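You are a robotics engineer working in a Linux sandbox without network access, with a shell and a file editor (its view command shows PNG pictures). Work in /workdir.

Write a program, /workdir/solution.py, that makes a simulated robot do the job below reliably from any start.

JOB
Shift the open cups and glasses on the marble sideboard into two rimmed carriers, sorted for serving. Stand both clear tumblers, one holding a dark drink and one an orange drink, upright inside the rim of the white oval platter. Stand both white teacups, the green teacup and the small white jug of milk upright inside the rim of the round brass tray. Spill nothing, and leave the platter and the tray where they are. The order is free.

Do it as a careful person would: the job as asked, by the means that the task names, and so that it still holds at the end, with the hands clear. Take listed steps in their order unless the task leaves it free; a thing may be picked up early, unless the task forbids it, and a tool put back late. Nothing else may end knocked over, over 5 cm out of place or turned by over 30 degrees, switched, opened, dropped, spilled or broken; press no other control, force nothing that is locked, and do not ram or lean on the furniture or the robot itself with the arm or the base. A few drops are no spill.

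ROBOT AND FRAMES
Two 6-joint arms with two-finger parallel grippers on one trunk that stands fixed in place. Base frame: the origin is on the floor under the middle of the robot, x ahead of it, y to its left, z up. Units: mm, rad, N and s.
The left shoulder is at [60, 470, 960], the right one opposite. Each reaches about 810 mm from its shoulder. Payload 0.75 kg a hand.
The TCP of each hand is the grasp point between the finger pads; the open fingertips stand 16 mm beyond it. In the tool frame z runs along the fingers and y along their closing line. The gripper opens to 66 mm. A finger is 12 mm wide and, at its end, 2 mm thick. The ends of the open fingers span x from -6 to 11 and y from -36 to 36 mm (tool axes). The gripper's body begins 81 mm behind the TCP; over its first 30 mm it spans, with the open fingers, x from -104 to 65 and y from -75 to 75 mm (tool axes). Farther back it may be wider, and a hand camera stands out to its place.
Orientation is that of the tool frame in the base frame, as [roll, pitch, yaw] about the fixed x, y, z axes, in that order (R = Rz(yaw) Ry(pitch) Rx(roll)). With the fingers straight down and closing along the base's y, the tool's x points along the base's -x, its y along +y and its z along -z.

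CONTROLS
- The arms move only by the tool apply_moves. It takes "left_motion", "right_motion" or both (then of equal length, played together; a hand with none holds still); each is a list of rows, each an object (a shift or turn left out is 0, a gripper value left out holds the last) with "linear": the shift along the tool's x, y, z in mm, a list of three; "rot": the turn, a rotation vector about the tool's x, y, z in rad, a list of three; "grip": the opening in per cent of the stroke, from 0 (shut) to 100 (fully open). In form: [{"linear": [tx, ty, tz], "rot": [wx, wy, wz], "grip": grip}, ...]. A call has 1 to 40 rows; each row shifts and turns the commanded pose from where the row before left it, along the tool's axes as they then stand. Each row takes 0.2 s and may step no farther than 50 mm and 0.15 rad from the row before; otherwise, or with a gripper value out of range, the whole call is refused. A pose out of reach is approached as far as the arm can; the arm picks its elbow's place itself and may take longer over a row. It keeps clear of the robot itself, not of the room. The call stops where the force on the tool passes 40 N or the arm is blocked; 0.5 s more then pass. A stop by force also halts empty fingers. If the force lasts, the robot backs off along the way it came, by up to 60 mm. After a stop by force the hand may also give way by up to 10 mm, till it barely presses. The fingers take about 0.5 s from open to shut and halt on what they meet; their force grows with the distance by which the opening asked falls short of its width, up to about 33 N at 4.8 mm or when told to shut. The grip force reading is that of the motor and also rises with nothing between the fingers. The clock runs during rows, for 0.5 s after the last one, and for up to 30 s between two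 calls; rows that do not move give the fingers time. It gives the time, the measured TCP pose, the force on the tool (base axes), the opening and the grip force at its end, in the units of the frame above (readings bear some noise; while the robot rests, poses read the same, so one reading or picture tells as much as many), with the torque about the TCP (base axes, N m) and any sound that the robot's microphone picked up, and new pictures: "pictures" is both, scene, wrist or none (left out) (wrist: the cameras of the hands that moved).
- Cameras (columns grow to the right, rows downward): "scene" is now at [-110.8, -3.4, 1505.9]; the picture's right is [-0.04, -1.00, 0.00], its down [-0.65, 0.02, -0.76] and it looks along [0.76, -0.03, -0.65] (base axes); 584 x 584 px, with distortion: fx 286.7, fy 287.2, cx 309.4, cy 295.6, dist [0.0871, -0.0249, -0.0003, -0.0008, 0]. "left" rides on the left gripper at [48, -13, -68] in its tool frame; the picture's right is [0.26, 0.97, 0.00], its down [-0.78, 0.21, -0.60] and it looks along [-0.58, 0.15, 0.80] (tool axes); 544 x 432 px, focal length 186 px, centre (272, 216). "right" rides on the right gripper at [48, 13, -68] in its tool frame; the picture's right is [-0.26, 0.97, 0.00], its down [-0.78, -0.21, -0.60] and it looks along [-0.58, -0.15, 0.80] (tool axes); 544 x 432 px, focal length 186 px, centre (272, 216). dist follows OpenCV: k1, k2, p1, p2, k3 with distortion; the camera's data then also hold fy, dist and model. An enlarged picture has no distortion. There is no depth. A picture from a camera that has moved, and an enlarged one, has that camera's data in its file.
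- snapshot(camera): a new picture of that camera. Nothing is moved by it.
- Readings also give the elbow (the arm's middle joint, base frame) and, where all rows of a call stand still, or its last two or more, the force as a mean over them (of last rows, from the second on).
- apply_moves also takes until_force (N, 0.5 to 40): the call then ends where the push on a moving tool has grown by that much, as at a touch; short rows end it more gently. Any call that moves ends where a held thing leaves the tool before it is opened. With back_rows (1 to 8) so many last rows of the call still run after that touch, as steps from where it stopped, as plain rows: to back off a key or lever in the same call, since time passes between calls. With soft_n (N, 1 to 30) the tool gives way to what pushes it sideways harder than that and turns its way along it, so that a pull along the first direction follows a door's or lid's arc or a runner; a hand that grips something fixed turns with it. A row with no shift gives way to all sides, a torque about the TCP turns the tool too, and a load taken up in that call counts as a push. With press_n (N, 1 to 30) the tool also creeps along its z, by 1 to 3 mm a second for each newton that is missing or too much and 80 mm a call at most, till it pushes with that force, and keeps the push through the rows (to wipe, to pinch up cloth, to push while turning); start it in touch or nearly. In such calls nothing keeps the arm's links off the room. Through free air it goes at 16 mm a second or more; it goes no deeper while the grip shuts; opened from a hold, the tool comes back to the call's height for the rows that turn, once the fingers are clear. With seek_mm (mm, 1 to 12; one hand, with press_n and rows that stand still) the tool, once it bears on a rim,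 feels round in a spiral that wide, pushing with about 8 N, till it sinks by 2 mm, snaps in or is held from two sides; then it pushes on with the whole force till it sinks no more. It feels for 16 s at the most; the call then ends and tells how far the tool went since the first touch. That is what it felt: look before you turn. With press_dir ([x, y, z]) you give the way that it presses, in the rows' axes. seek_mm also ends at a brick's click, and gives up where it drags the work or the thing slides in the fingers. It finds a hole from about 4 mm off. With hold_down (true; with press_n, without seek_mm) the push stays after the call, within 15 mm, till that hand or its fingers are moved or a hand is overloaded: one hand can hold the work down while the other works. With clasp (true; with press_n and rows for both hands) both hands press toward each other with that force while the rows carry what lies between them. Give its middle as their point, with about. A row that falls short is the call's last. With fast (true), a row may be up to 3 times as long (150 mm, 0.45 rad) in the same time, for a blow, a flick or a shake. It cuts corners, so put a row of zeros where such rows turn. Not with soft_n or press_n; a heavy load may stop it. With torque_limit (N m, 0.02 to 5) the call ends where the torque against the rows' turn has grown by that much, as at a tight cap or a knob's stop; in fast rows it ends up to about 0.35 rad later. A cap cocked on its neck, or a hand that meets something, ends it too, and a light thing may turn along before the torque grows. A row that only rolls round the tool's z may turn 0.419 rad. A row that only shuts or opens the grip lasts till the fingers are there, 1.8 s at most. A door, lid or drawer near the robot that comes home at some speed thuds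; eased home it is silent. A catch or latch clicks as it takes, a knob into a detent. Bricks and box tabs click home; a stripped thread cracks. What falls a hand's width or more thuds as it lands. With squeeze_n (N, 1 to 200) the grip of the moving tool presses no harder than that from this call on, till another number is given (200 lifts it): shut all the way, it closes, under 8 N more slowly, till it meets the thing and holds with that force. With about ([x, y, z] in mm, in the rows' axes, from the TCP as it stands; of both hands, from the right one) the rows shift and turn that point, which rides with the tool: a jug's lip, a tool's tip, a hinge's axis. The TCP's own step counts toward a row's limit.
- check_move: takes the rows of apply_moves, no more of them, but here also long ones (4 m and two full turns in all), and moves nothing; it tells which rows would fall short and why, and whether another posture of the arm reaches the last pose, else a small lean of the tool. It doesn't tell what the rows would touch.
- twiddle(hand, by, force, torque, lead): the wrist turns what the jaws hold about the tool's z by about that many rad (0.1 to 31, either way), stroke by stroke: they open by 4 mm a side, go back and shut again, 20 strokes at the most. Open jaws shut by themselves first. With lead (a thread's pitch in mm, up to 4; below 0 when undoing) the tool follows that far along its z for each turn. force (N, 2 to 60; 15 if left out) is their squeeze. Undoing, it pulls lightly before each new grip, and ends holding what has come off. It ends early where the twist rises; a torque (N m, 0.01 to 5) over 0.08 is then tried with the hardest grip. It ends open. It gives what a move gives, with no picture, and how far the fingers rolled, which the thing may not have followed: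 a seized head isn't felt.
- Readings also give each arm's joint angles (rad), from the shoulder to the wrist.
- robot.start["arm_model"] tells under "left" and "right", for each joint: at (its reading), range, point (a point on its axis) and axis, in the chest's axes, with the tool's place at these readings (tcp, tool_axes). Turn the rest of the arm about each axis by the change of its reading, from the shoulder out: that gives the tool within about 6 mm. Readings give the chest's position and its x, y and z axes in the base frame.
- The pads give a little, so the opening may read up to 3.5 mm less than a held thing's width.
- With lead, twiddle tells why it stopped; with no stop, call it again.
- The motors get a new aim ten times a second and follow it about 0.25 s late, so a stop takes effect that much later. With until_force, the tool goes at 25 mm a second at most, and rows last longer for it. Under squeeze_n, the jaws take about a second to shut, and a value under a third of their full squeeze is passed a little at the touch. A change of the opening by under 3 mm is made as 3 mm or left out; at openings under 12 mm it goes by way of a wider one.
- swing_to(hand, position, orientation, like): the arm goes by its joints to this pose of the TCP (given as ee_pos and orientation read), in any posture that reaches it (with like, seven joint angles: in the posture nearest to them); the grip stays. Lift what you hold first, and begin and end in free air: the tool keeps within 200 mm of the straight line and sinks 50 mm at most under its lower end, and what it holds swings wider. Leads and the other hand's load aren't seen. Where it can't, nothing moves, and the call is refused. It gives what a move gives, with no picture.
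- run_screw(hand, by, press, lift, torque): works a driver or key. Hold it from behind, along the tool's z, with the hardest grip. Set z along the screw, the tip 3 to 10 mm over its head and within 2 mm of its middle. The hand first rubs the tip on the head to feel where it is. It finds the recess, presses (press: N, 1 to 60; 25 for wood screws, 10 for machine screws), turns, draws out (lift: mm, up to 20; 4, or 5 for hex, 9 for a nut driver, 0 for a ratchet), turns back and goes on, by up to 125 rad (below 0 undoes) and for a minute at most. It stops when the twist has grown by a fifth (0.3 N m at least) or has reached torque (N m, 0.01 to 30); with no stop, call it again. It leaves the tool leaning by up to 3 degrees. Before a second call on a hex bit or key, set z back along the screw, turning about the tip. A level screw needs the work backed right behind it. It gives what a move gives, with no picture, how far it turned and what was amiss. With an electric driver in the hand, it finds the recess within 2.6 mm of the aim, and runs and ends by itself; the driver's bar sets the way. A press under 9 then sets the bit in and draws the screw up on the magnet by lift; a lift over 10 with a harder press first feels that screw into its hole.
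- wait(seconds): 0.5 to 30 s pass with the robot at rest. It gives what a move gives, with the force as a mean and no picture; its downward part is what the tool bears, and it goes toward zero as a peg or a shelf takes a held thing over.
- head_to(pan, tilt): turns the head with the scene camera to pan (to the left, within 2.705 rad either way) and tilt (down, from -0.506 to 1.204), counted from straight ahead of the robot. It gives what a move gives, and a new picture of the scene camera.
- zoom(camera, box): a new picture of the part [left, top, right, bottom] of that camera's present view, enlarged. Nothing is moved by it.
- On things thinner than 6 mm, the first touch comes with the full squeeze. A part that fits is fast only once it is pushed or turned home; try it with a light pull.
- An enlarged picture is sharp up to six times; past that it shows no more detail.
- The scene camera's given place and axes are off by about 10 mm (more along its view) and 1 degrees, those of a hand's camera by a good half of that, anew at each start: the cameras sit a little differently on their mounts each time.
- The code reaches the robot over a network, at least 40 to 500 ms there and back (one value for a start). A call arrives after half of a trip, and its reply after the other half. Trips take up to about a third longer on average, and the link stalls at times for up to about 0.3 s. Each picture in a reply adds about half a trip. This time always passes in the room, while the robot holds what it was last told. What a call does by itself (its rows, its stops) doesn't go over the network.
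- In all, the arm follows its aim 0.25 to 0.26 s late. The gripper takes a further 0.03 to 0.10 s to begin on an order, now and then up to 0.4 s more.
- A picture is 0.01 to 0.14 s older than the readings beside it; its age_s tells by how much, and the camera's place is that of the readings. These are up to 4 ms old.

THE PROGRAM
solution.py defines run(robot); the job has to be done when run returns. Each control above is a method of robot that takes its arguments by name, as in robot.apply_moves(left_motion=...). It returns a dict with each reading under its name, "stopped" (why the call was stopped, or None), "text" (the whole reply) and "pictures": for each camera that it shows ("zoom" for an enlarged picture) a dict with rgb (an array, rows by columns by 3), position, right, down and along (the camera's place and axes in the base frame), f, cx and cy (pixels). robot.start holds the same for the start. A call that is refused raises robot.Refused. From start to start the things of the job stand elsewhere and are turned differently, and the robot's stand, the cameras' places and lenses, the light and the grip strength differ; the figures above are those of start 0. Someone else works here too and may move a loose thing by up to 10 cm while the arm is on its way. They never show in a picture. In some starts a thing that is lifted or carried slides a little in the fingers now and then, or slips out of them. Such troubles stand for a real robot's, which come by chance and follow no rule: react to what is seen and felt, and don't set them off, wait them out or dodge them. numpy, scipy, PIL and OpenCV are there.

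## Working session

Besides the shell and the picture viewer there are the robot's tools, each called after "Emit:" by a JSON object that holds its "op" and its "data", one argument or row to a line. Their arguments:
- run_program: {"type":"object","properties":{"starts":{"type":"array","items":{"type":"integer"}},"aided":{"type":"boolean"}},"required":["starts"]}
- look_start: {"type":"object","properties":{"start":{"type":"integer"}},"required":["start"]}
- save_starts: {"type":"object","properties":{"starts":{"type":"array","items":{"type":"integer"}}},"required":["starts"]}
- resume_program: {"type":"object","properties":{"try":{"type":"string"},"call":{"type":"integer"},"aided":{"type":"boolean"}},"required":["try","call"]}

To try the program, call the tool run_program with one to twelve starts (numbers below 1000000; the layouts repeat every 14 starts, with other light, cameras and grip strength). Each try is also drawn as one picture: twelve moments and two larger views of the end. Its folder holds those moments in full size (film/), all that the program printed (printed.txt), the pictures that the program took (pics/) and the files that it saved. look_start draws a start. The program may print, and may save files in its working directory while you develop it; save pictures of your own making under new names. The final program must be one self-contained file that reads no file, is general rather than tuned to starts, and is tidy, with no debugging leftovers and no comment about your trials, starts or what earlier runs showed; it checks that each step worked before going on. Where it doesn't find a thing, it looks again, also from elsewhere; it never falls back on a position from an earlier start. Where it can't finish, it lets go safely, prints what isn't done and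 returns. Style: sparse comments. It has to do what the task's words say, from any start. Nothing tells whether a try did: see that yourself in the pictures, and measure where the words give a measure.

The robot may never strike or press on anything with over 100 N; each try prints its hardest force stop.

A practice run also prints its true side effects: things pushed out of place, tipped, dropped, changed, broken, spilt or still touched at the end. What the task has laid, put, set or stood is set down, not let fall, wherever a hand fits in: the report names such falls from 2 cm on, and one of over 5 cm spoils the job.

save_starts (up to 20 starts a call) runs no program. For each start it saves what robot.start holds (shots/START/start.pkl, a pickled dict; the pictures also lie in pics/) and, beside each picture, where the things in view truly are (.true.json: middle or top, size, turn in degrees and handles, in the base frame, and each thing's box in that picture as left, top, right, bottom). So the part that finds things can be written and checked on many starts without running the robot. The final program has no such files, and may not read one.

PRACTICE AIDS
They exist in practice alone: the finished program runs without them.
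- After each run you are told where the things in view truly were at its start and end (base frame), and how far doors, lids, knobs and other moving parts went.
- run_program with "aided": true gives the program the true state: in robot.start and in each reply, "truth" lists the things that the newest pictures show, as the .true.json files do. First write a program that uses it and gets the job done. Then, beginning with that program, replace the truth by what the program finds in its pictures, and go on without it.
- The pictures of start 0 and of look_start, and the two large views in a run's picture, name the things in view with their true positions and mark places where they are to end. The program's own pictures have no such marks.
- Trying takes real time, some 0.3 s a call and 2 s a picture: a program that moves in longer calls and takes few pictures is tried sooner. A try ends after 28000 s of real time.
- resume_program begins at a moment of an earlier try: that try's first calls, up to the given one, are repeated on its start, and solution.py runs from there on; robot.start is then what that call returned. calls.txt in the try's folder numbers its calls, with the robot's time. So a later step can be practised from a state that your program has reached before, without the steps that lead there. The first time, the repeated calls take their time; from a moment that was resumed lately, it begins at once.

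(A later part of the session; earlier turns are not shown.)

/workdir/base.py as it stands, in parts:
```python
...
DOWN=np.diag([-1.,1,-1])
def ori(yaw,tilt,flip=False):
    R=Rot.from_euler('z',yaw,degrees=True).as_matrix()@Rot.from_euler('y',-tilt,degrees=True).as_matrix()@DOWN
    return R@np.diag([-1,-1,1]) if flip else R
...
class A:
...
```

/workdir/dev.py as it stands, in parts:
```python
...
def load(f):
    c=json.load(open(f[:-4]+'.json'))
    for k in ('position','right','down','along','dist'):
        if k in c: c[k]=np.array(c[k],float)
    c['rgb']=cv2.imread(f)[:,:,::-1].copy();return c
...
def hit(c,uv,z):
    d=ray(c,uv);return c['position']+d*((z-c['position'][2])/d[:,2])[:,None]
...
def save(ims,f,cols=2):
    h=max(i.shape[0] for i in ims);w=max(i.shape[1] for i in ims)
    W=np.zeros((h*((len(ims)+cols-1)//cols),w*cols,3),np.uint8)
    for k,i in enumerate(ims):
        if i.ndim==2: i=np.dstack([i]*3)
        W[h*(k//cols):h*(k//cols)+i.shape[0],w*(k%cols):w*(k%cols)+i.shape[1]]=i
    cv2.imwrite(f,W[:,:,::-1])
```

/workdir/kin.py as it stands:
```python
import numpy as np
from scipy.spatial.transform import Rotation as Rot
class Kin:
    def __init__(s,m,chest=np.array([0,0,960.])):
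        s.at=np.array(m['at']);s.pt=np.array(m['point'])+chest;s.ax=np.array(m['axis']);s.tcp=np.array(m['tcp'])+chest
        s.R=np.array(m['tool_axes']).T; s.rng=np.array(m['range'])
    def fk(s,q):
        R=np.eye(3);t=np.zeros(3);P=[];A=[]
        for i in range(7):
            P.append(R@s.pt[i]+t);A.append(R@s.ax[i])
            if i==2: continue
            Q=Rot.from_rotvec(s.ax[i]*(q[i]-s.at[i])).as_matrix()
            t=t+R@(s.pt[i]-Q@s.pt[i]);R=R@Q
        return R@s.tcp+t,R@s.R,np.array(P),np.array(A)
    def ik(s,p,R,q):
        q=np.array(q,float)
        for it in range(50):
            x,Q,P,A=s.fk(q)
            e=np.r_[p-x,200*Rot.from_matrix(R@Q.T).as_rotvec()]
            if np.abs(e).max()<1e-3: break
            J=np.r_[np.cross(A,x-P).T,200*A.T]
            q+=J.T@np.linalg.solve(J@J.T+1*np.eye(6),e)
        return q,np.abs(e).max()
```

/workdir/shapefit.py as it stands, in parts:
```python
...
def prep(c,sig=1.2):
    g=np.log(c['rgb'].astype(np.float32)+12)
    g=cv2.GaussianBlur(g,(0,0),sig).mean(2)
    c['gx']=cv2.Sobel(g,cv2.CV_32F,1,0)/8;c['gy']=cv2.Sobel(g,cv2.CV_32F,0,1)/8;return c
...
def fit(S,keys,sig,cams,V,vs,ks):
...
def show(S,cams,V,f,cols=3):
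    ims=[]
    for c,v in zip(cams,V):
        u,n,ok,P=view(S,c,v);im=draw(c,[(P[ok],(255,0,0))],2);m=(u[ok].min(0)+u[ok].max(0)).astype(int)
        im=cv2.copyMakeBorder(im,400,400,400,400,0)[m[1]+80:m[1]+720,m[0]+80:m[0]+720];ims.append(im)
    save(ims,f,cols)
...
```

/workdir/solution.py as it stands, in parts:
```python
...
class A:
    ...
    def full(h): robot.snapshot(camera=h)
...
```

View /tmp/m.png

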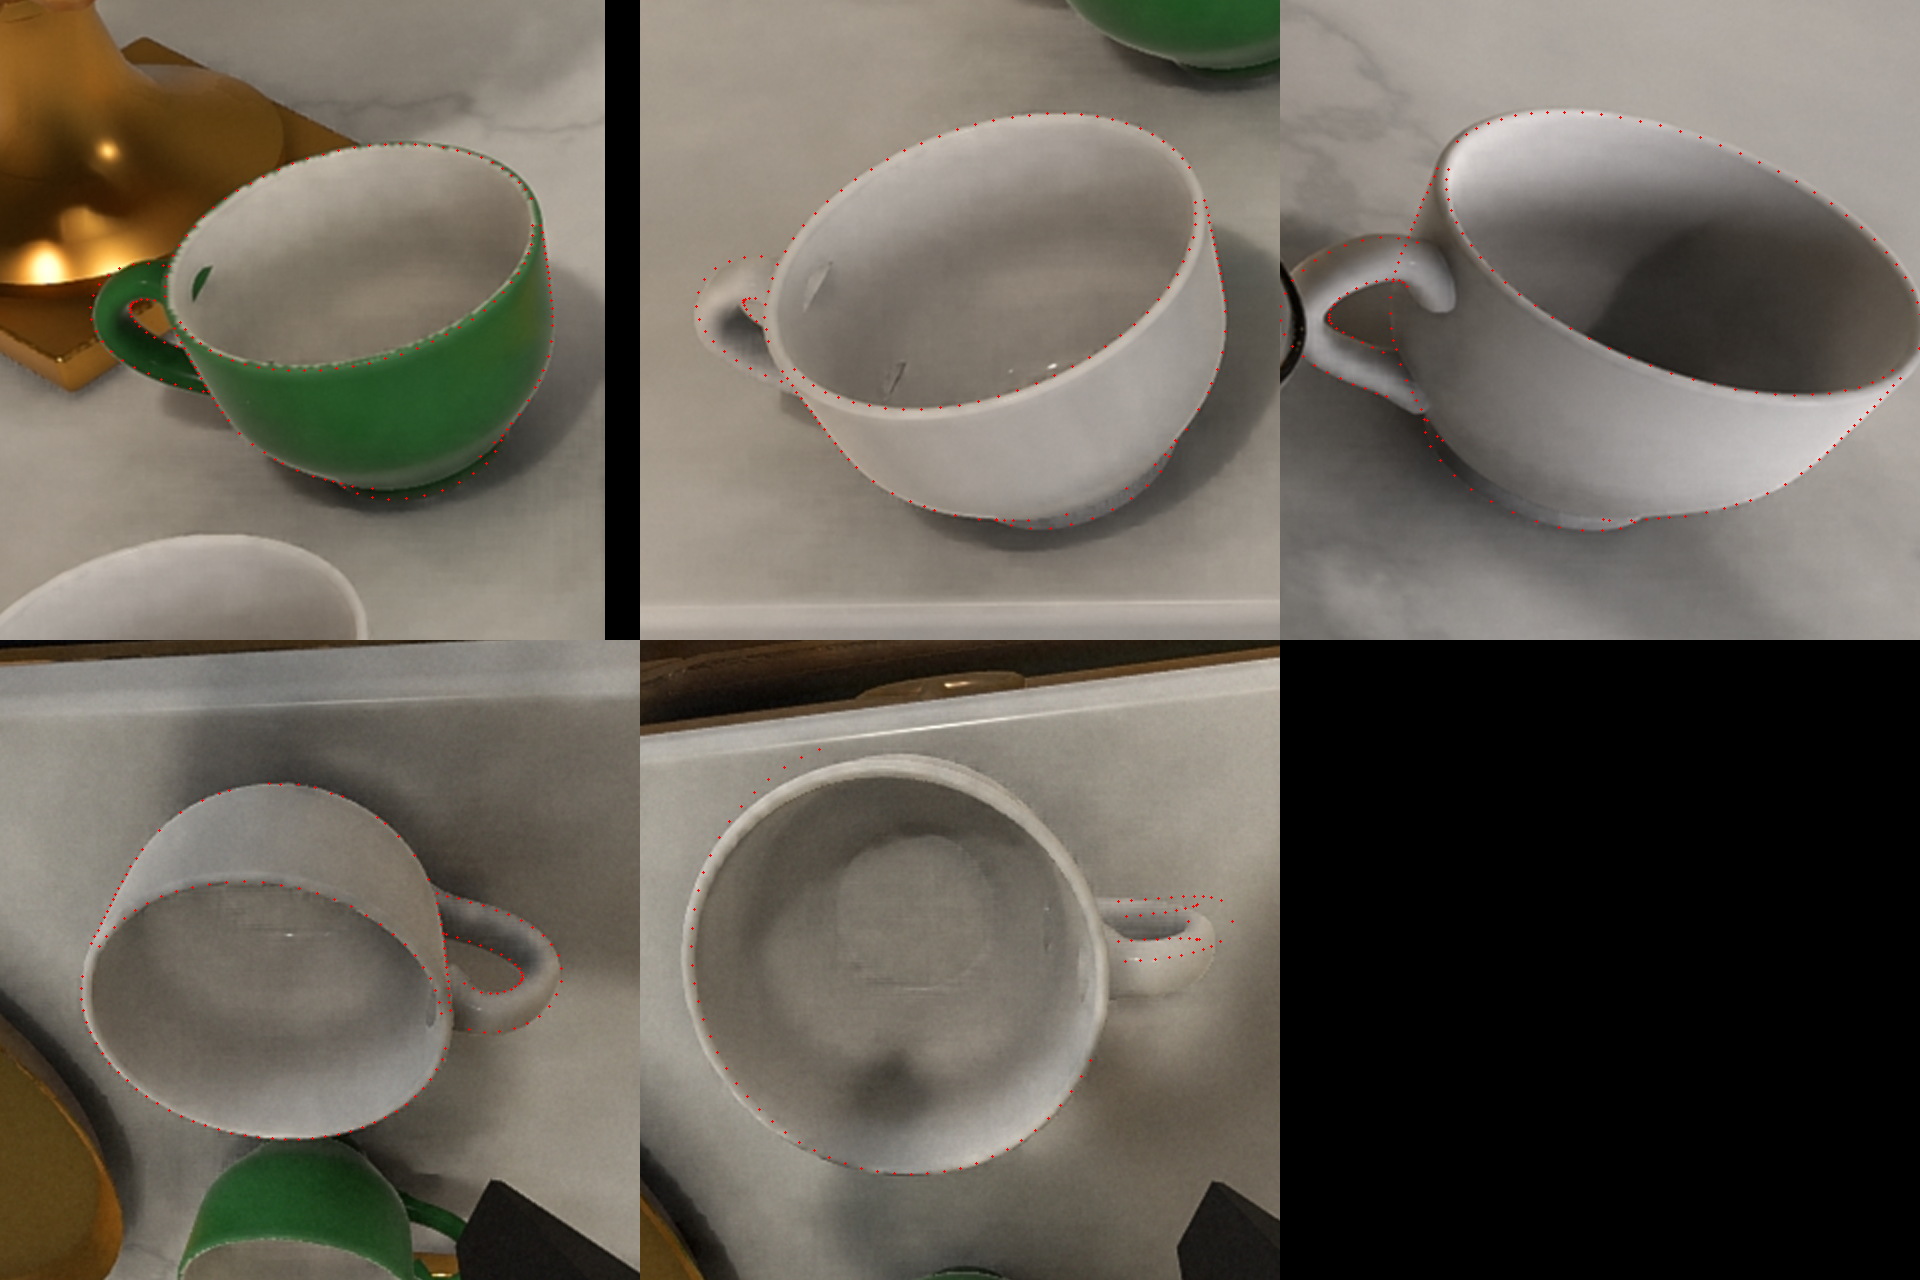

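```bash
cd /workdir; python3 - <<'E'
from shapefit import *
D='runs/005_start0/pics/';D2='runs/002_start0/pics/'
S=dict(z=[0,4,10,20,32,45,60,75,88,98],r=np.array([24,27,32,36,37.5,35.5,29.5,24.5,24,26.]),ztop=82,rr=25.5,rz=98,rho=1.2,sp=10,sz=0,sw=.5,hu=np.array([24,42,62,72,66,50,36.]),hz=np.array([84,88,80,62,44,33,28.]),hr=4.5)
cams=[prep(load(f)) for f in (D2+'004_zoom.png',D+'009_zoom.png',D+'015_zoom.png',D+'018_zoom.png')]
uv=[(298,185),(181,212),(318,287),(306,309)]
V=[np.r_[hit(c,u,1028)[0,:2],930,0,0,-101] for c,u in zip(cams,uv)]
vs=[[20,20,20,1,1,1]]*2+[[20,20,20,4,4,4]]*2
show(S,cams,V,'/tmp/m0.png',2)
S,V=fit(S,['r'],.001,cams,V,vs,[16,16,12,12,8])
S,V=fit(S,['r','hu','hz','hr','rr','sp','sz'],3,cams,V,vs,[16,16,12,12,8,8,8,6,6,4,4,3,3,3])
print(S,V);show(S,cams,V,'/tmp/m.png',2)
pickle.dump((S,V),open('jugS.pkl','wb'))
E
```

```text
{'z': [0, 4, 10, 20, 32, 45, 60, 75, 88, 98], 'r': array([27.43, 28.99, 30.8 , 34.28, 37.49, 36.81, 33.52, 30.34, 28.89, 25.51]), 'ztop': 82, 'rr': np.float64(28.660401680044394), 'rz': 98, 'rho': 1.2, 'sp': np.float64(3.7417581271302147), 'sz': np.float64(2.680280148177715), 'sw': 0.5, 'hu': array([23.92, 41.63, 62.86, 71.51, 64.03, 51.98, 36.42]), 'hz': array([84.54, 87.22, 80.78, 61.83, 44.34, 32.71, 25.42]), 'hr': np.float64(5.24068014511764)} [[ 441.87  583.41  920.17   -1.11    0.57 -100.71]
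 [ 441.09  582.43  921.     -1.06    0.55 -100.74]
 [ 444.24  579.7   928.55    2.71   -0.72  -99.61]
 [ 443.51  576.7   928.01    1.49    1.14  -99.44]]
```

View /tmp/m.png

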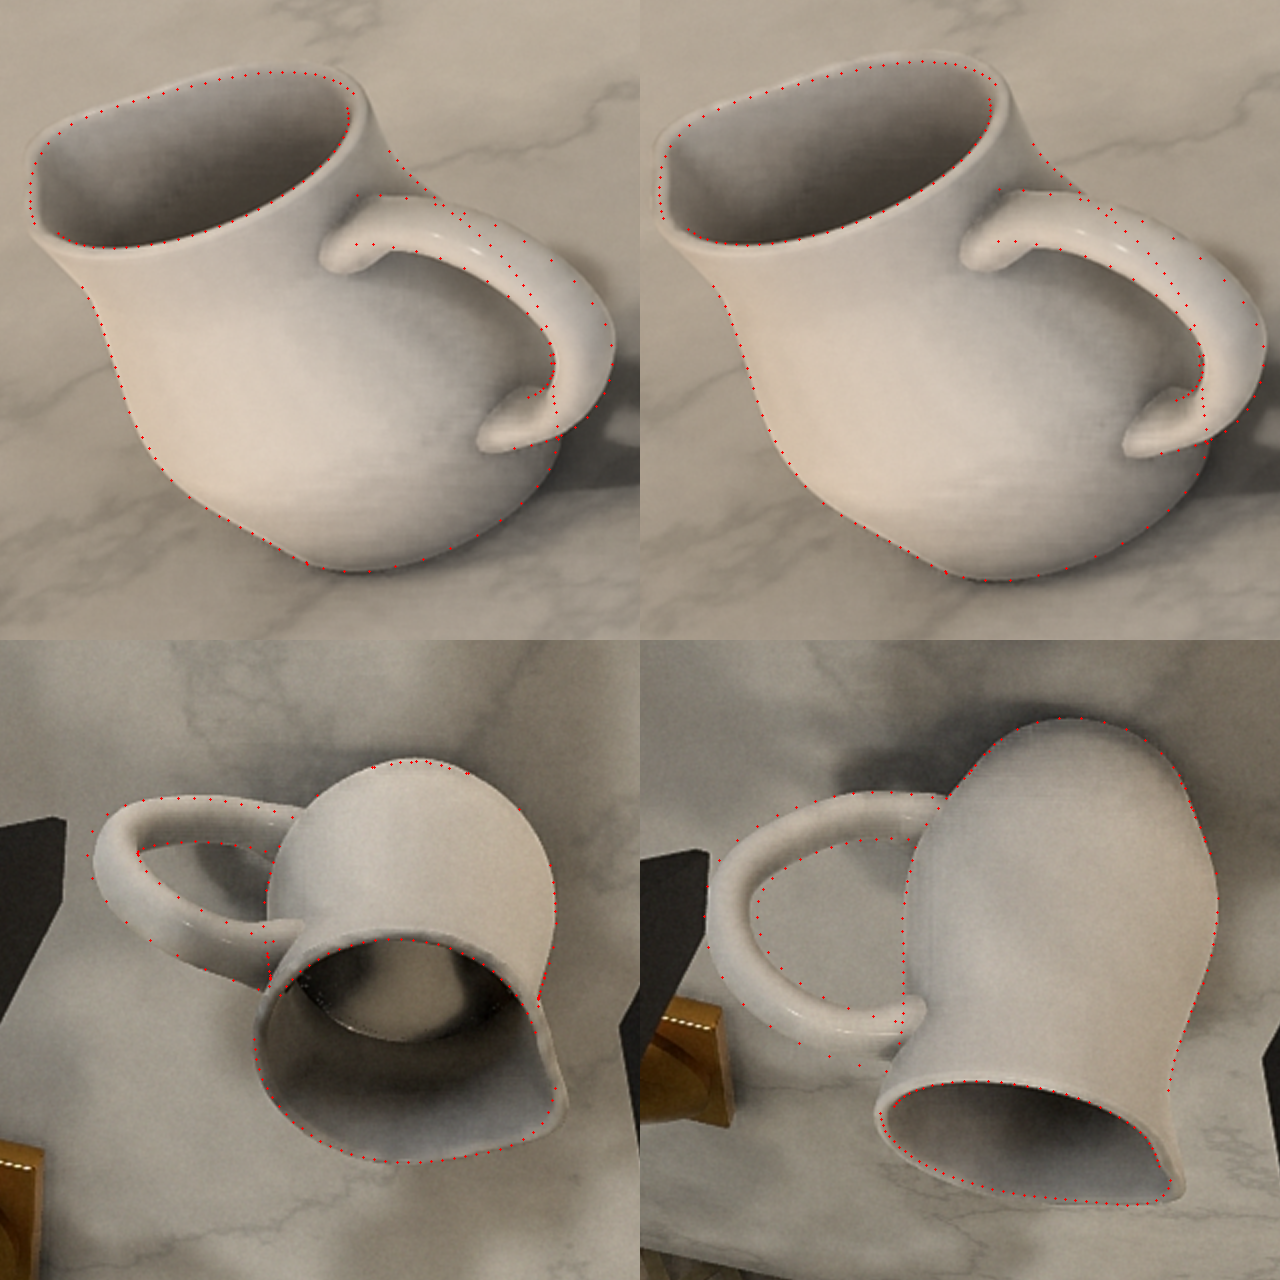

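```bash
cd /workdir; cat > e4.py <<'E'
def run(robot):
    a=A(robot);log=[]
    rng=np.random.default_rng(int(robot.start['left_ee_pos'][0]*10))
    def go(*x,**k):
        r=a.go(*x,**k);log.append((x[0],a.cmd[x[0]],{k:v for k,v in r.items() if k!='pictures'}))
    for h in('left','right'):
        p=np.round(robot.start[h+'_ee_pos'])
        r=robot.swing_to(hand=h,position=p.tolist(),orientation=[np.pi,0,np.pi]);a.cmd[h]=(p,DOWN)
        print(r[h+'_ee_pos'],r[h+'_orientation'],robot.start[h+'_ee_pos'],robot.start[h+'_orientation'])
    def at(h,d,az,z,tilt,dy=0):
        s=1 if h=='left' else -1
        az=-s*az
        return [60+d*np.cos(np.radians(az)),s*470+d*np.sin(np.radians(az)),z],ori(az+dy,tilt)
    for h in('right','left'):
        if h=='right': go('left',[250,250,1170],ori(0,0));go('left',[200,400,1170],ori(0,0))
        else: go('right',[260,-300,1150],ori(20,20))
        for d,az,tilt in ((280,20,20),(380,35,25),(480,45,30),(560,45,35),(620,48,45),(670,50,50),(450,50,20)):
            z=1090 if d<500 else 1060
            dy=rng.uniform(-30,30)
            go(h,*at(h,d,az,z,tilt,dy),step=25)
            for dd,da,dz,dt,dw in ((-25,3,0,5,8),(0,0,-15,0,0),(-20,3,20,-5,-8),(-30,0,-10,3,0)):
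                go(h,*at(h,d+dd,az+da,z+dz,tilt+dt,dy+dw),step=10,astep=.04)
    pickle.dump((robot.start['arm_model'],log),open('log.pkl','wb'))
E
cat base.py e4.py > solution.py
```

```text
(no output)
```

Emit:
{"op": "run_program", "data": {
  "starts": [0,14,28]
}}

```text
start 0: the program ran to its end; ended at 128 s after 75 calls; force stops 0; side effects: none; picture: runs/006_start0/film.png
truly, at the start (base frame, mm): tumbler middle [588.0, -481.0, 976.0], turned 116.0 degrees; platter top [535.0, -210.0, 936.0], turned 0.0 degrees; tumbler middle [389.0, -412.0, 976.0], turned -61.0 degrees; teacup middle [423.0, -550.0, 961.0], turned 83.0 degrees; brass tray top [520.0, 90.0, 933.0], turned -90.0 degrees; teacup middle [389.0, 342.0, 961.0], turned 88.0 degrees; teacup middle [530.0, 342.0, 961.0], turned 90.0 degrees; milk jug middle [435.0, 552.0, 980.0], turned -101.0 degrees; drawer key middle [365.0, 40.0, 842.0], turned to -0.0 degrees (shut 0.0, open 90.0); brass tray middle [520.0, 90.0, 943.0], turned -90.0 degrees; candle drawer ring middle [352.0, -695.0, 832.0], turned to 0.0 degrees (shut 0.0, open 120.0); silk daisy middle [547.0, 357.0, 1181.0], turned -90.0 degrees; silk marigold middle [588.0, 319.0, 1181.0], turned -90.0 degrees; silk marigold middle [570.0, 344.0, 1212.0], turned -90.0 degrees; silk marigold middle [609.0, 308.0, 1205.0], turned -90.0 degrees; silk marigold middle [546.0, 409.0, 1181.0], turned -90.0 degrees
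truly, at the end (base frame, mm): tumbler middle [588.0, -481.0, 976.0], turned 116.0 degrees; platter top [535.0, -210.0, 936.0], turned 0.0 degrees; tumbler middle [389.0, -412.0, 976.0], turned -61.0 degrees; teacup middle [423.0, -550.0, 961.0], turned 83.0 degrees; brass tray top [520.0, 90.0, 933.0], turned -90.0 degrees; teacup middle [389.0, 342.0, 961.0], turned 88.0 degrees; teacup middle [530.0, 342.0, 961.0], turned 90.0 degrees; milk jug middle [435.0, 552.0, 980.0], turned -101.0 degrees; brass tray middle [520.0, 90.0, 943.0], turned -90.0 degrees; drawer key middle [365.0, 40.0, 842.0], turned to -0.0 degrees (shut 0.0, open 90.0); silver drawer ring middle [352.0, 335.0, 832.0], turned to 0.0 degrees (shut 0.0, open 120.0); silk daisy middle [547.0, 357.0, 1181.0], turned -90.0 degrees; silk marigold middle [588.0, 319.0, 1181.0], turned -90.0 degrees; silver drawer ring middle [352.0, -235.0, 832.0], turned to 0.0 degrees (shut 0.0, open 120.0); silk marigold middle [570.0, 344.0, 1212.0], turned -90.0 degrees; silk marigold middle [546.0, 409.0, 1181.0], turned -90.0 degrees
truly, parts that move: drawer key turns from 0 (shut) to 90 (open) degrees: -0 at the start, -0 to -0 on the way, -0 at the end; candle drawer ring turns from 0 (shut) to 120 (open) degrees: 0 at the start, 0 to 0 on the way, 0 at the end; silver drawer ring turns from 0 (shut) to 120 (open) degrees: 0 at the start, 0 to 0 on the way, 0 at the end; silver drawer ring turns from 0 (shut) to 120 (open) degrees: 0 at the start, 0 to 0 on the way, 0 at the end; silver drawer ring turns from 0 (shut) to 120 (open) degrees: 0 at the start, 0 to 0 on the way, 0 at the end; silver drawer slides from 0 (shut) to 400 (open) mm: 0 at the start, 0 to 0 on the way, 0 at the end
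.8 0.5 0.4] F [-14.7, 11.2, -6.8] open 66.0 0.1 stop None t 96.0
left cmd [ 418.    72.4 1060. ] err [  4.4  -1.6 -20.2] rot [1.8 2.1 0. ] F [15.8, -12.5, 3.4] open 66.0 0.1 stop None t 97.4
left cmd [ 456.   74. 1045.] err [-2.7  1.2 -8.7] rot [0.9 0.6 0. ] F [-15.7, 11.0, -5.9] open 66.0 0.0 stop None t 99.0
left cmd [ 421.3   68.7 1080. ] err [ 1.1  1.3 -8.2] rot [0.6 0.6 0.3] F [-16.3, 14.2, -10.2] open 66.0 0.0 stop None t 100.8
left cmd [ 434.8   95.2 1050. ] err [  1.1  -1.9 -21.8] rot [ 1.9  1.8 -0.5] F [15.2, -12.0, 3.8] open 66.0 0.0 stop None t 102.6
left cmd [ 474.9    9.3 1060. ] err [ -0.8   2.9 -11.6] rot [ 1.2  1.3 -0.4] F [-13.1, 14.6, -5.4] open 66.0 0.1 stop None t 104.0
left cmd [ 434.4    7.6 1060. ] err [  3.1  -1.9 -26.8] rot [ 2.2  1.9 -0.1] F [13.6, -16.4, 2.2] open 66.0 0.0 stop None t 105.6
left cmd [ 474.9    9.3 1045. ] err [ -3.1   1.6 -10. ] rot [0.7 0.5 0. ] F [-14.6, 14.6, -5.4] open 66.0 0.0 stop None t 107.2
left cmd [ 437.6    3.7 1080. ] err [  1.3   1.5 -16. ] rot [1.1 0.9 0.6] F [-13.3, 13.2, -8.2] open 66.0 0.1 stop None t 109.0
left cmd [ 454.8   31.5 1050. ] err [  0.8  -3.3 -26.3] rot [ 1.9  2.  -0.2] F [15.7, -14.0, 1.4] open 66.0 0.1 stop None t 110.8
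left cmd [ 490.7  -43.2 1060. ] err [ -0.6   2.6 -12.5] rot [ 1.1  0.9 -0.1] F [-16.7, 19.2, -6.8] open 66.0 0.0 stop None t 112.2
left cmd [ 448.2  -45.1 1060. ] err [  2.8  -2.2 -30.2] rot [ 2.3  1.9 -0.3] F [16.0, -20.4, 2.6] open 66.0 0.0 stop None t 113.8
left cmd [ 490.7  -43.2 1045. ] err [ -1.9   0.5 -11.7] rot [1.1 0.9 0.2] F [-16.5, 17.2, -6.6] open 66.0 0.0 stop None t 115.4
left cmd [ 451.2  -49.1 1080. ] err [  2.3   0.6 -13.1] rot [1.2 0.5 0.3] F [-17.2, 20.2, -10.2] open 66.0 0.0 stop None t 117.2
left cmd [ 471.4  -20.3 1050. ] err [  1.   -2.6 -31.5] rot [ 2.3  1.8 -0.6] F [15.8, -18.6, 1.9] open 66.0 0.0 stop None t 119.0
left cmd [ 349.3  125.3 1090. ] err [  4.1  -4.7 -16.7] rot [ 1.2  0.9 -0.2] F [10.2, -13.6, 3.7] open 66.0 0.0 stop None t 121.2
left cmd [ 315.8  130.6 1090. ] err [  2.6  -3.3 -15.6] rot [1.4 1.2 0.1] F [8.8, -13.2, 6.0] open 66.0 0.0 stop None t 122.7
left cmd [ 349.3  125.3 1075. ] err [-1.4  0.8 -6.5] rot [0.6 0.3 0. ] F [-10.3, 12.7, -8.2] open 66.0 0.0 stop None t 124.1
left cmd [ 318.8  126.6 1110. ] err [  2.    0.5 -11.8] rot [1.5 0.7 0.5] F [-3.7, 5.7, -7.0] open 66.0 0.0 stop None t 126.1
left cmd [ 330.   148.3 1080. ] err [  2.2  -2.8 -14.5] rot [ 1.8  1.4 -0. ] F [10.9, -12.8, 6.5] open 66.0 0.1 stop None t 127.9

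start 14: the program ran to its end; ended at 136 s after 75 calls; force stops 0; side effects: none; picture: runs/006_start14/film.png
truly, at the start (base frame, mm): tumbler middle [588.0, -481.0, 976.0], turned 116.0 degrees; platter top [535.0, -210.0, 936.0], turned 0.0 degrees; tumbler middle [389.0, -412.0, 976.0], turned -61.0 degrees; teacup middle [423.0, -550.0, 961.0], turned 83.0 degrees; brass tray top [520.0, 90.0, 933.0], turned -90.0 degrees; teacup middle [389.0, 342.0, 961.0], turned 88.0 degrees; teacup middle [530.0, 342.0, 961.0], turned 90.0 degrees; milk jug middle [435.0, 552.0, 980.0], turned -101.0 degrees; drawer key middle [365.0, 40.0, 842.0], turned to -0.0 degrees (shut 0.0, open 90.0); brass tray middle [520.0, 90.0, 943.0], turned -90.0 degrees; candle drawer ring middle [352.0, -695.0, 832.0], turned to 0.0 degrees (shut 0.0, open 120.0); silk daisy middle [547.0, 357.0, 1181.0], turned -90.0 degrees; silk marigold middle [588.0, 319.0, 1181.0], turned -90.0 degrees; silk marigold middle [570.0, 344.0, 1212.0], turned -90.0 degrees; silk marigold middle [609.0, 308.0, 1205.0], turned -90.0 degrees; silk marigold middle [546.0, 409.0, 1181.0], turned -90.0 degrees
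truly, at the end (base frame, mm): tumbler middle [588.0, -481.0, 976.0], turned 116.0 degrees; platter top [535.0, -210.0, 936.0], turned 0.0 degrees; tumbler middle [389.0, -412.0, 976.0], turned -61.0 degrees; teacup middle [423.0, -550.0, 961.0], turned 83.0 degrees; brass tray top [520.0, 90.0, 933.0], turned -90.0 degrees; teacup middle [389.0, 342.0, 961.0], turned 88.0 degrees; teacup middle [530.0, 342.0, 961.0], turned 90.0 degrees; milk jug middle [435.0, 552.0, 980.0], turned -101.0 degrees; brass tray middle [520.0, 90.0, 943.0], turned -90.0 degrees; drawer key middle [365.0, 40.0, 842.0], turned to -0.0 degrees (shut 0.0, open 90.0); silver drawer ring middle [352.0, 335.0, 832.0], turned to 0.0 degrees (shut 0.0, open 120.0); silk daisy middle [547.0, 357.0, 1181.0], turned -90.0 degrees; silk marigold middle [588.0, 319.0, 1181.0], turned -90.0 degrees; silver drawer ring middle [352.0, -235.0, 832.0], turned to 0.0 degrees (shut 0.0, open 120.0); silk marigold middle [570.0, 344.0, 1212.0], turned -90.0 degrees; silk marigold middle [546.0, 409.0, 1181.0], turned -90.0 degrees
truly, parts that move: drawer key turns from 0 (shut) to 90 (open) degrees: -0 at the start, -0 to -0 on the way, -0 at the end; candle drawer ring turns from 0 (shut) to 120 (open) degrees: 0 at the start, 0 to 0 on the way, 0 at the end; silver drawer ring turns from 0 (shut) to 120 (open) degrees: 0 at the start, 0 to 0 on the way, 0 at the end; silver drawer slides from 0 (shut) to 400 (open) mm: 0 at the start, 0 to 0 on the way, 0 at the end; silver drawer ring turns from 0 (shut) to 120 (open) degrees: 0 at the start, 0 to 0 on the way, 0 at the end; silver drawer ring turns from 0 (shut) to 120 (open) degrees: 0 at the start, 0 to 0 on the way, 0 at the end
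2.1, 15.5, -7.1] open 66.0 0.1 stop None t 102.0
left cmd [ 418.    72.4 1060. ] err [  1.1  -1.3 -22.4] rot [ 2.   1.4 -0.1] F [11.9, -15.1, 4.5] open 66.0 0.0 stop None t 103.5
left cmd [ 456.   74. 1045.] err [-2.5  0.2 -9.8] rot [ 0.6  0.7 -0. ] F [-13.6, 14.5, -6.9] open 66.0 0.0 stop None t 105.2
left cmd [ 421.3   68.7 1080. ] err [  3.6  -0.1 -26. ] rot [2.2 1.6 0.3] F [-2.6, 3.9, -9.0] open 66.0 0.1 stop None t 107.1
left cmd [ 434.8   95.2 1050. ] err [  1.5  -2.2 -22.3] rot [ 1.8  1.8 -0.2] F [11.9, -15.6, 3.6] open 66.0 0.1 stop None t 109.0
left cmd [ 474.9    9.3 1060. ] err [ -2.    1.  -10.6] rot [ 1.   0.5 -0.1] F [-17.3, 14.8, -7.4] open 66.0 0.1 stop None t 111.0
left cmd [ 434.4    7.6 1060. ] err [  5.1  -1.2 -28.1] rot [ 2.3  1.4 -0.4] F [16.5, -14.6, 2.8] open 66.0 0.0 stop None t 112.8
left cmd [ 474.9    9.3 1045. ] err [ -2.5   1.1 -11. ] rot [ 0.9  0.8 -0. ] F [-16.2, 13.7, -6.2] open 66.0 0.0 stop None t 114.4
left cmd [ 437.6    3.7 1080. ] err [  1.2   0.5 -10.9] rot [0.7 0.8 0.4] F [-18.0, 17.9, -10.7] open 66.0 0.0 stop None t 116.3
left cmd [ 454.8   31.5 1050. ] err [  2.1  -1.1 -26.9] rot [ 2.3  2.1 -0.2] F [16.4, -14.4, 2.5] open 66.0 0.0 stop None t 118.2
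left cmd [ 490.7  -43.2 1060. ] err [  0.    2.  -14.1] rot [ 0.8  1.  -0.1] F [-17.5, 19.6, -7.5] open 66.0 0.2 stop None t 119.7
left cmd [ 448.2  -45.1 1060. ] err [  2.2  -2.5 -32.6] rot [ 2.5  1.8 -0. ] F [15.7, -19.1, 2.7] open 66.0 0.0 stop None t 121.6
left cmd [ 490.7  -43.2 1045. ] err [ -2.1   0.7 -11.9] rot [1.  0.5 0.1] F [-18.3, 18.9, -6.9] open 66.0 0.1 stop None t 123.2
left cmd [ 451.2  -49.1 1080. ] err [  3.2   1.5 -11.9] rot [1.  0.7 0.3] F [-20.4, 21.7, -10.5] open 66.0 0.1 stop None t 125.3
left cmd [ 471.4  -20.3 1050. ] err [  1.5  -2.4 -32.2] rot [ 2.2  1.9 -0.3] F [17.5, -18.7, 2.3] open 66.0 0.0 stop None t 127.2
left cmd [ 349.3  125.3 1090. ] err [  4.9  -5.8 -18.4] rot [ 1.4  1.2 -0.1] F [11.5, -12.6, 5.2] open 66.0 0.1 stop None t 129.5
left cmd [ 315.8  130.6 1090. ] err [  4.9  -3.2 -15.4] rot [ 1.9  1.3 -0.3] F [9.8, -12.7, 6.5] open 66.0 0.1 stop None t 131.0
left cmd [ 349.3  125.3 1075. ] err [-0.5  1.7 -6.6] rot [ 0.8  0.3 -0.1] F [-11.3, 10.8, -8.5] open 66.0 0.0 stop None t 132.4
left cmd [ 318.8  126.6 1110. ] err [ 1.   2.  -7.2] rot [0.9 0.3 0.2] F [-9.1, 12.5, -9.7] open 66.0 0.0 stop None t 134.3
left cmd [ 330.   148.3 1080. ] err [  2.   -2.6 -13.5] rot [ 1.7  1.2 -0.5] F [10.3, -12.6, 6.4] open 66.0 0.1 stop None t 136.2

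start 28: the program ran to its end; ended at 139 s after 75 calls; force stops 0; side effects: none; picture: runs/006_start28/film.png
truly, at the start (base frame, mm): tumbler middle [588.0, -481.0, 976.0], turned 116.0 degrees; platter top [535.0, -210.0, 936.0], turned 0.0 degrees; tumbler middle [389.0, -412.0, 976.0], turned -61.0 degrees; teacup middle [423.0, -550.0, 961.0], turned 83.0 degrees; brass tray top [520.0, 90.0, 933.0], turned -90.0 degrees; teacup middle [389.0, 342.0, 961.0], turned 88.0 degrees; teacup middle [530.0, 342.0, 961.0], turned 90.0 degrees; milk jug middle [435.0, 552.0, 980.0], turned -101.0 degrees; drawer key middle [365.0, 40.0, 842.0], turned to -0.0 degrees (shut 0.0, open 90.0); brass tray middle [520.0, 90.0, 943.0], turned -90.0 degrees; candle drawer ring middle [352.0, -695.0, 832.0], turned to 0.0 degrees (shut 0.0, open 120.0); silk daisy middle [547.0, 357.0, 1181.0], turned -90.0 degrees; silk marigold middle [588.0, 319.0, 1181.0], turned -90.0 degrees; silk marigold middle [570.0, 344.0, 1212.0], turned -90.0 degrees; silk marigold middle [609.0, 308.0, 1205.0], turned -90.0 degrees; silk marigold middle [546.0, 409.0, 1181.0], turned -90.0 degrees
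truly, at the end (base frame, mm): tumbler middle [588.0, -481.0, 976.0], turned 116.0 degrees; platter top [535.0, -210.0, 936.0], turned 0.0 degrees; tumbler middle [389.0, -412.0, 976.0], turned -61.0 degrees; teacup middle [423.0, -550.0, 961.0], turned 83.0 degrees; brass tray top [520.0, 90.0, 933.0], turned -90.0 degrees; teacup middle [389.0, 342.0, 961.0], turned 88.0 degrees; teacup middle [530.0, 342.0, 961.0], turned 90.0 degrees; milk jug middle [435.0, 552.0, 980.0], turned -101.0 degrees; brass tray middle [520.0, 90.0, 943.0], turned -90.0 degrees; drawer key middle [365.0, 40.0, 842.0], turned to -0.0 degrees (shut 0.0, open 90.0); silver drawer ring middle [352.0, 335.0, 832.0], turned to 0.0 degrees (shut 0.0, open 120.0); silk daisy middle [547.0, 357.0, 1181.0], turned -90.0 degrees; silk marigold middle [588.0, 319.0, 1181.0], turned -90.0 degrees; silver drawer ring middle [352.0, -235.0, 832.0], turned to 0.0 degrees (shut 0.0, open 120.0); silk marigold middle [570.0, 344.0, 1212.0], turned -90.0 degrees; silk marigold middle [546.0, 409.0, 1181.0], turned -90.0 degrees
truly, parts that move: drawer key turns from 0 (shut) to 90 (open) degrees: -0 at the start, -0 to -0 on the way, -0 at the end; candle drawer ring turns from 0 (shut) to 120 (open) degrees: 0 at the start, 0 to 0 on the way, 0 at the end; silver drawer ring turns from 0 (shut) to 120 (open) degrees: 0 at the start, 0 to 0 on the way, 0 at the end; silver drawer ring turns from 0 (shut) to 120 (open) degrees: 0 at the start, 0 to 0 on the way, 0 at the end; silver drawer ring turns from 0 (shut) to 120 (open) degrees: 0 at the start, 0 to 0 on the way, 0 at the end; silver drawer slides from 0 (shut) to 400 (open) mm: 0 at the start, 0 to 0 on the way, 0 at the end
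.1] F [-13.3, 12.6, -8.0] open 65.9 0.1 stop None t 103.4
left cmd [ 418.    72.4 1060. ] err [  2.4  -2.4 -22.4] rot [ 1.9  1.8 -0.2] F [12.8, -16.0, 4.2] open 65.9 0.1 stop None t 105.0
left cmd [ 456.   74. 1045.] err [-1.9  1.3 -9.3] rot [ 0.7  0.7 -0.1] F [-14.1, 14.1, -5.9] open 65.9 0.0 stop None t 106.7
left cmd [ 421.3   68.7 1080. ] err [  2.8   0.2 -21.5] rot [2.  1.6 0.3] F [-4.6, 5.3, -8.4] open 65.9 0.0 stop None t 108.6
left cmd [ 434.8   95.2 1050. ] err [  1.2  -2.8 -20.8] rot [ 1.8  1.7 -0.5] F [13.0, -15.3, 3.2] open 65.9 0.1 stop None t 110.5
left cmd [ 474.9    9.3 1060. ] err [  0.7  -0.1 -10.2] rot [0.9 0.6 0.2] F [-18.9, 14.5, -8.2] open 65.9 0.0 stop None t 112.6
left cmd [ 434.4    7.6 1060. ] err [  4.7  -2.  -27.9] rot [ 2.4  1.6 -0.2] F [16.0, -15.2, 2.2] open 65.9 0.0 stop None t 114.3
left cmd [ 474.9    9.3 1045. ] err [-3.6  1.  -9.8] rot [ 0.9  0.8 -0.1] F [-17.6, 13.8, -6.4] open 65.9 0.1 stop None t 116.1
left cmd [ 437.6    3.7 1080. ] err [  1.1   2.1 -11.4] rot [0.8 0.9 0.4] F [-17.6, 16.8, -10.6] open 65.9 0.1 stop None t 118.0
left cmd [ 454.8   31.5 1050. ] err [  1.1  -2.1 -27.8] rot [ 2.2  2.  -0.2] F [16.6, -14.5, 2.5] open 65.9 0.1 stop None t 119.9
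left cmd [ 490.7  -43.2 1060. ] err [ -0.3   0.5 -12.5] rot [ 1.1  1.1 -0.6] F [-14.0, 24.4, -6.9] open 65.9 0.0 stop None t 122.2
left cmd [ 448.2  -45.1 1060. ] err [  3.1  -2.1 -33.9] rot [ 2.6  1.6 -0.1] F [13.2, -26.5, 2.4] open 65.9 0.0 stop None t 124.0
left cmd [ 490.7  -43.2 1045. ] err [ -1.2   0.5 -11.5] rot [ 0.9  0.7 -0. ] F [-15.7, 26.2, -7.5] open 65.9 0.2 stop None t 125.7
left cmd [ 451.2  -49.1 1080. ] err [  4.1  -2.4 -40.3] rot [3.1 1.9 0.3] F [4.6, -6.7, -5.1] open 65.9 0.2 stop None t 127.6
left cmd [ 471.4  -20.3 1050. ] err [  1.8  -2.4 -32.2] rot [2.7 1.8 0. ] F [14.5, -23.2, 2.9] open 65.9 0.0 stop None t 129.5
left cmd [ 349.3  125.3 1090. ] err [  3.4  -4.3 -16.8] rot [ 1.7  1.2 -0.2] F [11.6, -14.3, 5.9] open 65.9 0.0 stop None t 132.1
left cmd [ 315.8  130.6 1090. ] err [  2.6  -2.9 -14.9] rot [ 1.7  1.3 -0.1] F [9.5, -12.4, 7.2] open 65.9 0.1 stop None t 133.6
left cmd [ 349.3  125.3 1075. ] err [-1.6  1.7 -7.3] rot [ 0.7  0.2 -0.1] F [-11.1, 10.8, -8.3] open 65.9 0.1 stop None t 135.1
left cmd [ 318.8  126.6 1110. ] err [ 0.2  2.4 -9.1] rot [0.9 0.5 0.3] F [-8.6, 10.9, -10.2] open 65.9 0.0 stop None t 137.0
left cmd [ 330.   148.3 1080. ] err [  1.   -1.9 -13.5] rot [ 1.8  1.4 -0.4] F [9.7, -12.9, 6.5] open 65.9 0.1 stop None t 138.9
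```

```bash
cd /workdir; ls runs; head -4 runs/00[678]*/printed.txt
```

```text
002_start0
003_start0
004_start0
005_start0
006_start0
006_start14
006_start28
==> runs/006_start0/printed.txt <==
[275.1, 95.1, 1137.2] [3.128, -0.007, 3.142] [273.9, 96.6, 1142.8] [3.129, -0.005, -3.142]
[251.4, -661.7, 1133.0] [3.126, -0.015, -3.141] [249.6, -660.2, 1137.0] [3.12, -0.021, 3.141]
left cmd [ 250.  250. 1170.] err [ 3.8 -5.5 -8.3] rot [0.9 0.7 0.1] F [8.4, -10.9, 8.7] open 66.0 0.0 stop None t 3.5
left cmd [ 200.  400. 1170.] err [ 3.3 -4.4 -1.6] rot [ 0.2  0.4 -0.1] F [6.6, -4.0, 8.5] open 66.0 0.0 stop None t 5.3

==> runs/006_start14/printed.txt <==
[279.5, 81.8, 1135.7] [3.128, -0.007, 3.141] [278.0, 84.2, 1142.6] [3.129, -0.005, -3.142]
[251.6, -661.6, 1132.6] [3.126, -0.016, 3.141] [249.9, -660.0, 1137.3] [3.12, -0.021, 3.141]
left cmd [ 250.  250. 1170.] err [ 2.7 -4.1 -9.4] rot [1.  0.6 0. ] F [8.1, -9.6, 9.1] open 66.0 0.1 stop None t 3.7
left cmd [ 200.  400. 1170.] err [ 4.7 -3.5  0.1] rot [0.3 0.4 0. ] F [6.3, -4.4, 8.3] open 66.0 0.1 stop None t 5.5

==> runs/006_start28/printed.txt <==
[281.9, 73.8, 1133.1] [3.122, -0.009, 3.14] [280.3, 76.8, 1142.6] [3.129, -0.005, 3.14]
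[251.7, -661.3, 1133.3] [3.126, -0.016, 3.141] [249.9, -659.9, 1137.4] [3.122, -0.019, 3.141]
left cmd [ 250.  250. 1170.] err [ 4.4 -7.2 -8.1] rot [ 0.8  0.6 -0.1] F [7.7, -10.2, 8.9] open 65.9 0.1 stop None t 3.9
left cmd [ 200.  400. 1170.] err [ 2.2 -2.9 -1.1] rot [ 0.2  0.5 -0. ] F [6.9, -4.2, 9.6] open 65.9 0.1 stop None t 5.8
```

```bash
cd /workdir; ls -la --time-style=full-iso runs/006*/printed.txt solution.py; python3 -c "import matplotlib; print(matplotlib.__version__)"; cat > plot.py <<'E'
import numpy as np, cv2
def scatter(series,title,w=520,h=380):
    im=np.full((h,w,3),255,np.uint8)
    X=np.concatenate([s[0] for s in series]);Y=np.concatenate([s[1] for s in series])
    x0,x1,y0,y1=X.min(),X.max()+1e-9,Y.min(),Y.max()+1e-9
    f=lambda x,y:(int(50+(x-x0)/(x1-x0)*(w-65)),int(h-30-(y-y0)/(y1-y0)*(h-55)))
    for t in np.linspace(0,1,6):
        x=x0+t*(x1-x0);y=y0+t*(y1-y0)
        cv2.line(im,f(x,y0),f(x,y1),(225,)*3);cv2.line(im,f(x0,y),f(x1,y),(225,)*3)
        cv2.putText(im,'%.3g'%x,(f(x,y0)[0]-15,h-10),0,.4,(0,0,0));cv2.putText(im,'%.3g'%y,(2,f(x0,y)[1]),0,.4,(0,0,0))
    for x,y,c in series:
        for a,b in zip(x,y): cv2.circle(im,f(a,b),2,c,-1)
    cv2.putText(im,title,(60,15),0,.5,(0,0,0));return im
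E
python3 - <<'E'
from base import *
from kin import *
from plot import *
from dev import save
import glob
rec=[]
for f in sorted(glob.glob('runs/006*/log.pkl')):
    m,log=pickle.load(open(f,'rb'));prev={}
    for h,(p,R),r in log:
        K=Kin(m[h]);q=np.array(r[h+'_joint angles']);x,Q,P,A=K.fk(q);qc,e=K.ik(p,R,q)
        if h in prev and e<.01:
            p0,R0=prev[h];w=Rot.from_matrix(R0.T@R).as_rotvec()
            qb,_=K.ik(p+(p0-p)*.3,R@Rot.from_rotvec(-.3*w).as_matrix(),qc)
            J=np.r_[np.cross(A,x-P).T/1000,A.T]
            tau=J.T@np.r_[r[h+'_force'],r[h+'_torque']]
            g=np.array([0,0,-1.]);com=x-110*Q[:,2]
            lev=lambda i,c:np.cross(c-P[i],g)@A[i]/1000
            rec.append(dict(h=h,f=f,e=np.degrees(q-qc),d=np.degrees(qc-qb),tau=tau,q=q,lv=np.array([[lev(i,c) for c in (P[3],P[5],com,com-80*Q[:,0])] for i in range(7)])))
        prev[h]=(p,R)
pickle.dump(rec,open('fric.pkl','wb'))
E_=np.array([r['e'] for r in rec]);D=np.array([r['d'] for r in rec]);T=np.array([r['tau'] for r in rec]);L=np.array([r['lv'] for r in rec])
ims=[]
for i in (0,1,3,4,5,6):
    up=D[:,i]>.4;dn=D[:,i]<-.4;o=~up&~dn
    x=L[:,i,2] if i else L[:,1,2]
    if i==6:x=L[:,i,3]
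    ims.append(scatter([(x[m],E_[m,i],c) for m,c in((up,(255,0,0)),(dn,(0,0,255)),(o,(150,150,150)))],f'joint {i}: e vs lever'))
for i in (0,1,3,4,5,6):
    up=D[:,i]>.4;dn=D[:,i]<-.4;o=~up&~dn
    ims.append(scatter([(T[m,i],E_[m,i],c) for m,c in((up,(255,0,0)),(dn,(0,0,255)),(o,(150,150,150)))],f'joint {i}: e vs tau'))
save(ims,'/tmp/m.png',3)
E
```

```text
-rw-r--r-- 1 agent agent 9427 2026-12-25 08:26:48.774513892 +0000 runs/006_start0/printed.txt
-rw-r--r-- 1 agent agent 9452 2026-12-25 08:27:02.126514580 +0000 runs/006_start14/printed.txt
-rw-r--r-- 1 agent agent 9442 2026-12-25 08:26:59.858514463 +0000 runs/006_start28/printed.txt
-rw-r--r-- 1 agent agent 3391 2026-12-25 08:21:53.514498684 +0000 solution.pyTraceback (most recent call last):
  File "<string>", line 1, in <module>
    import matplotlib; print(matplotlib.__version__)
    ^^^^^^^^^^^^^^^^^
ModuleNotFoundError: No module named 'matplotlib'
```

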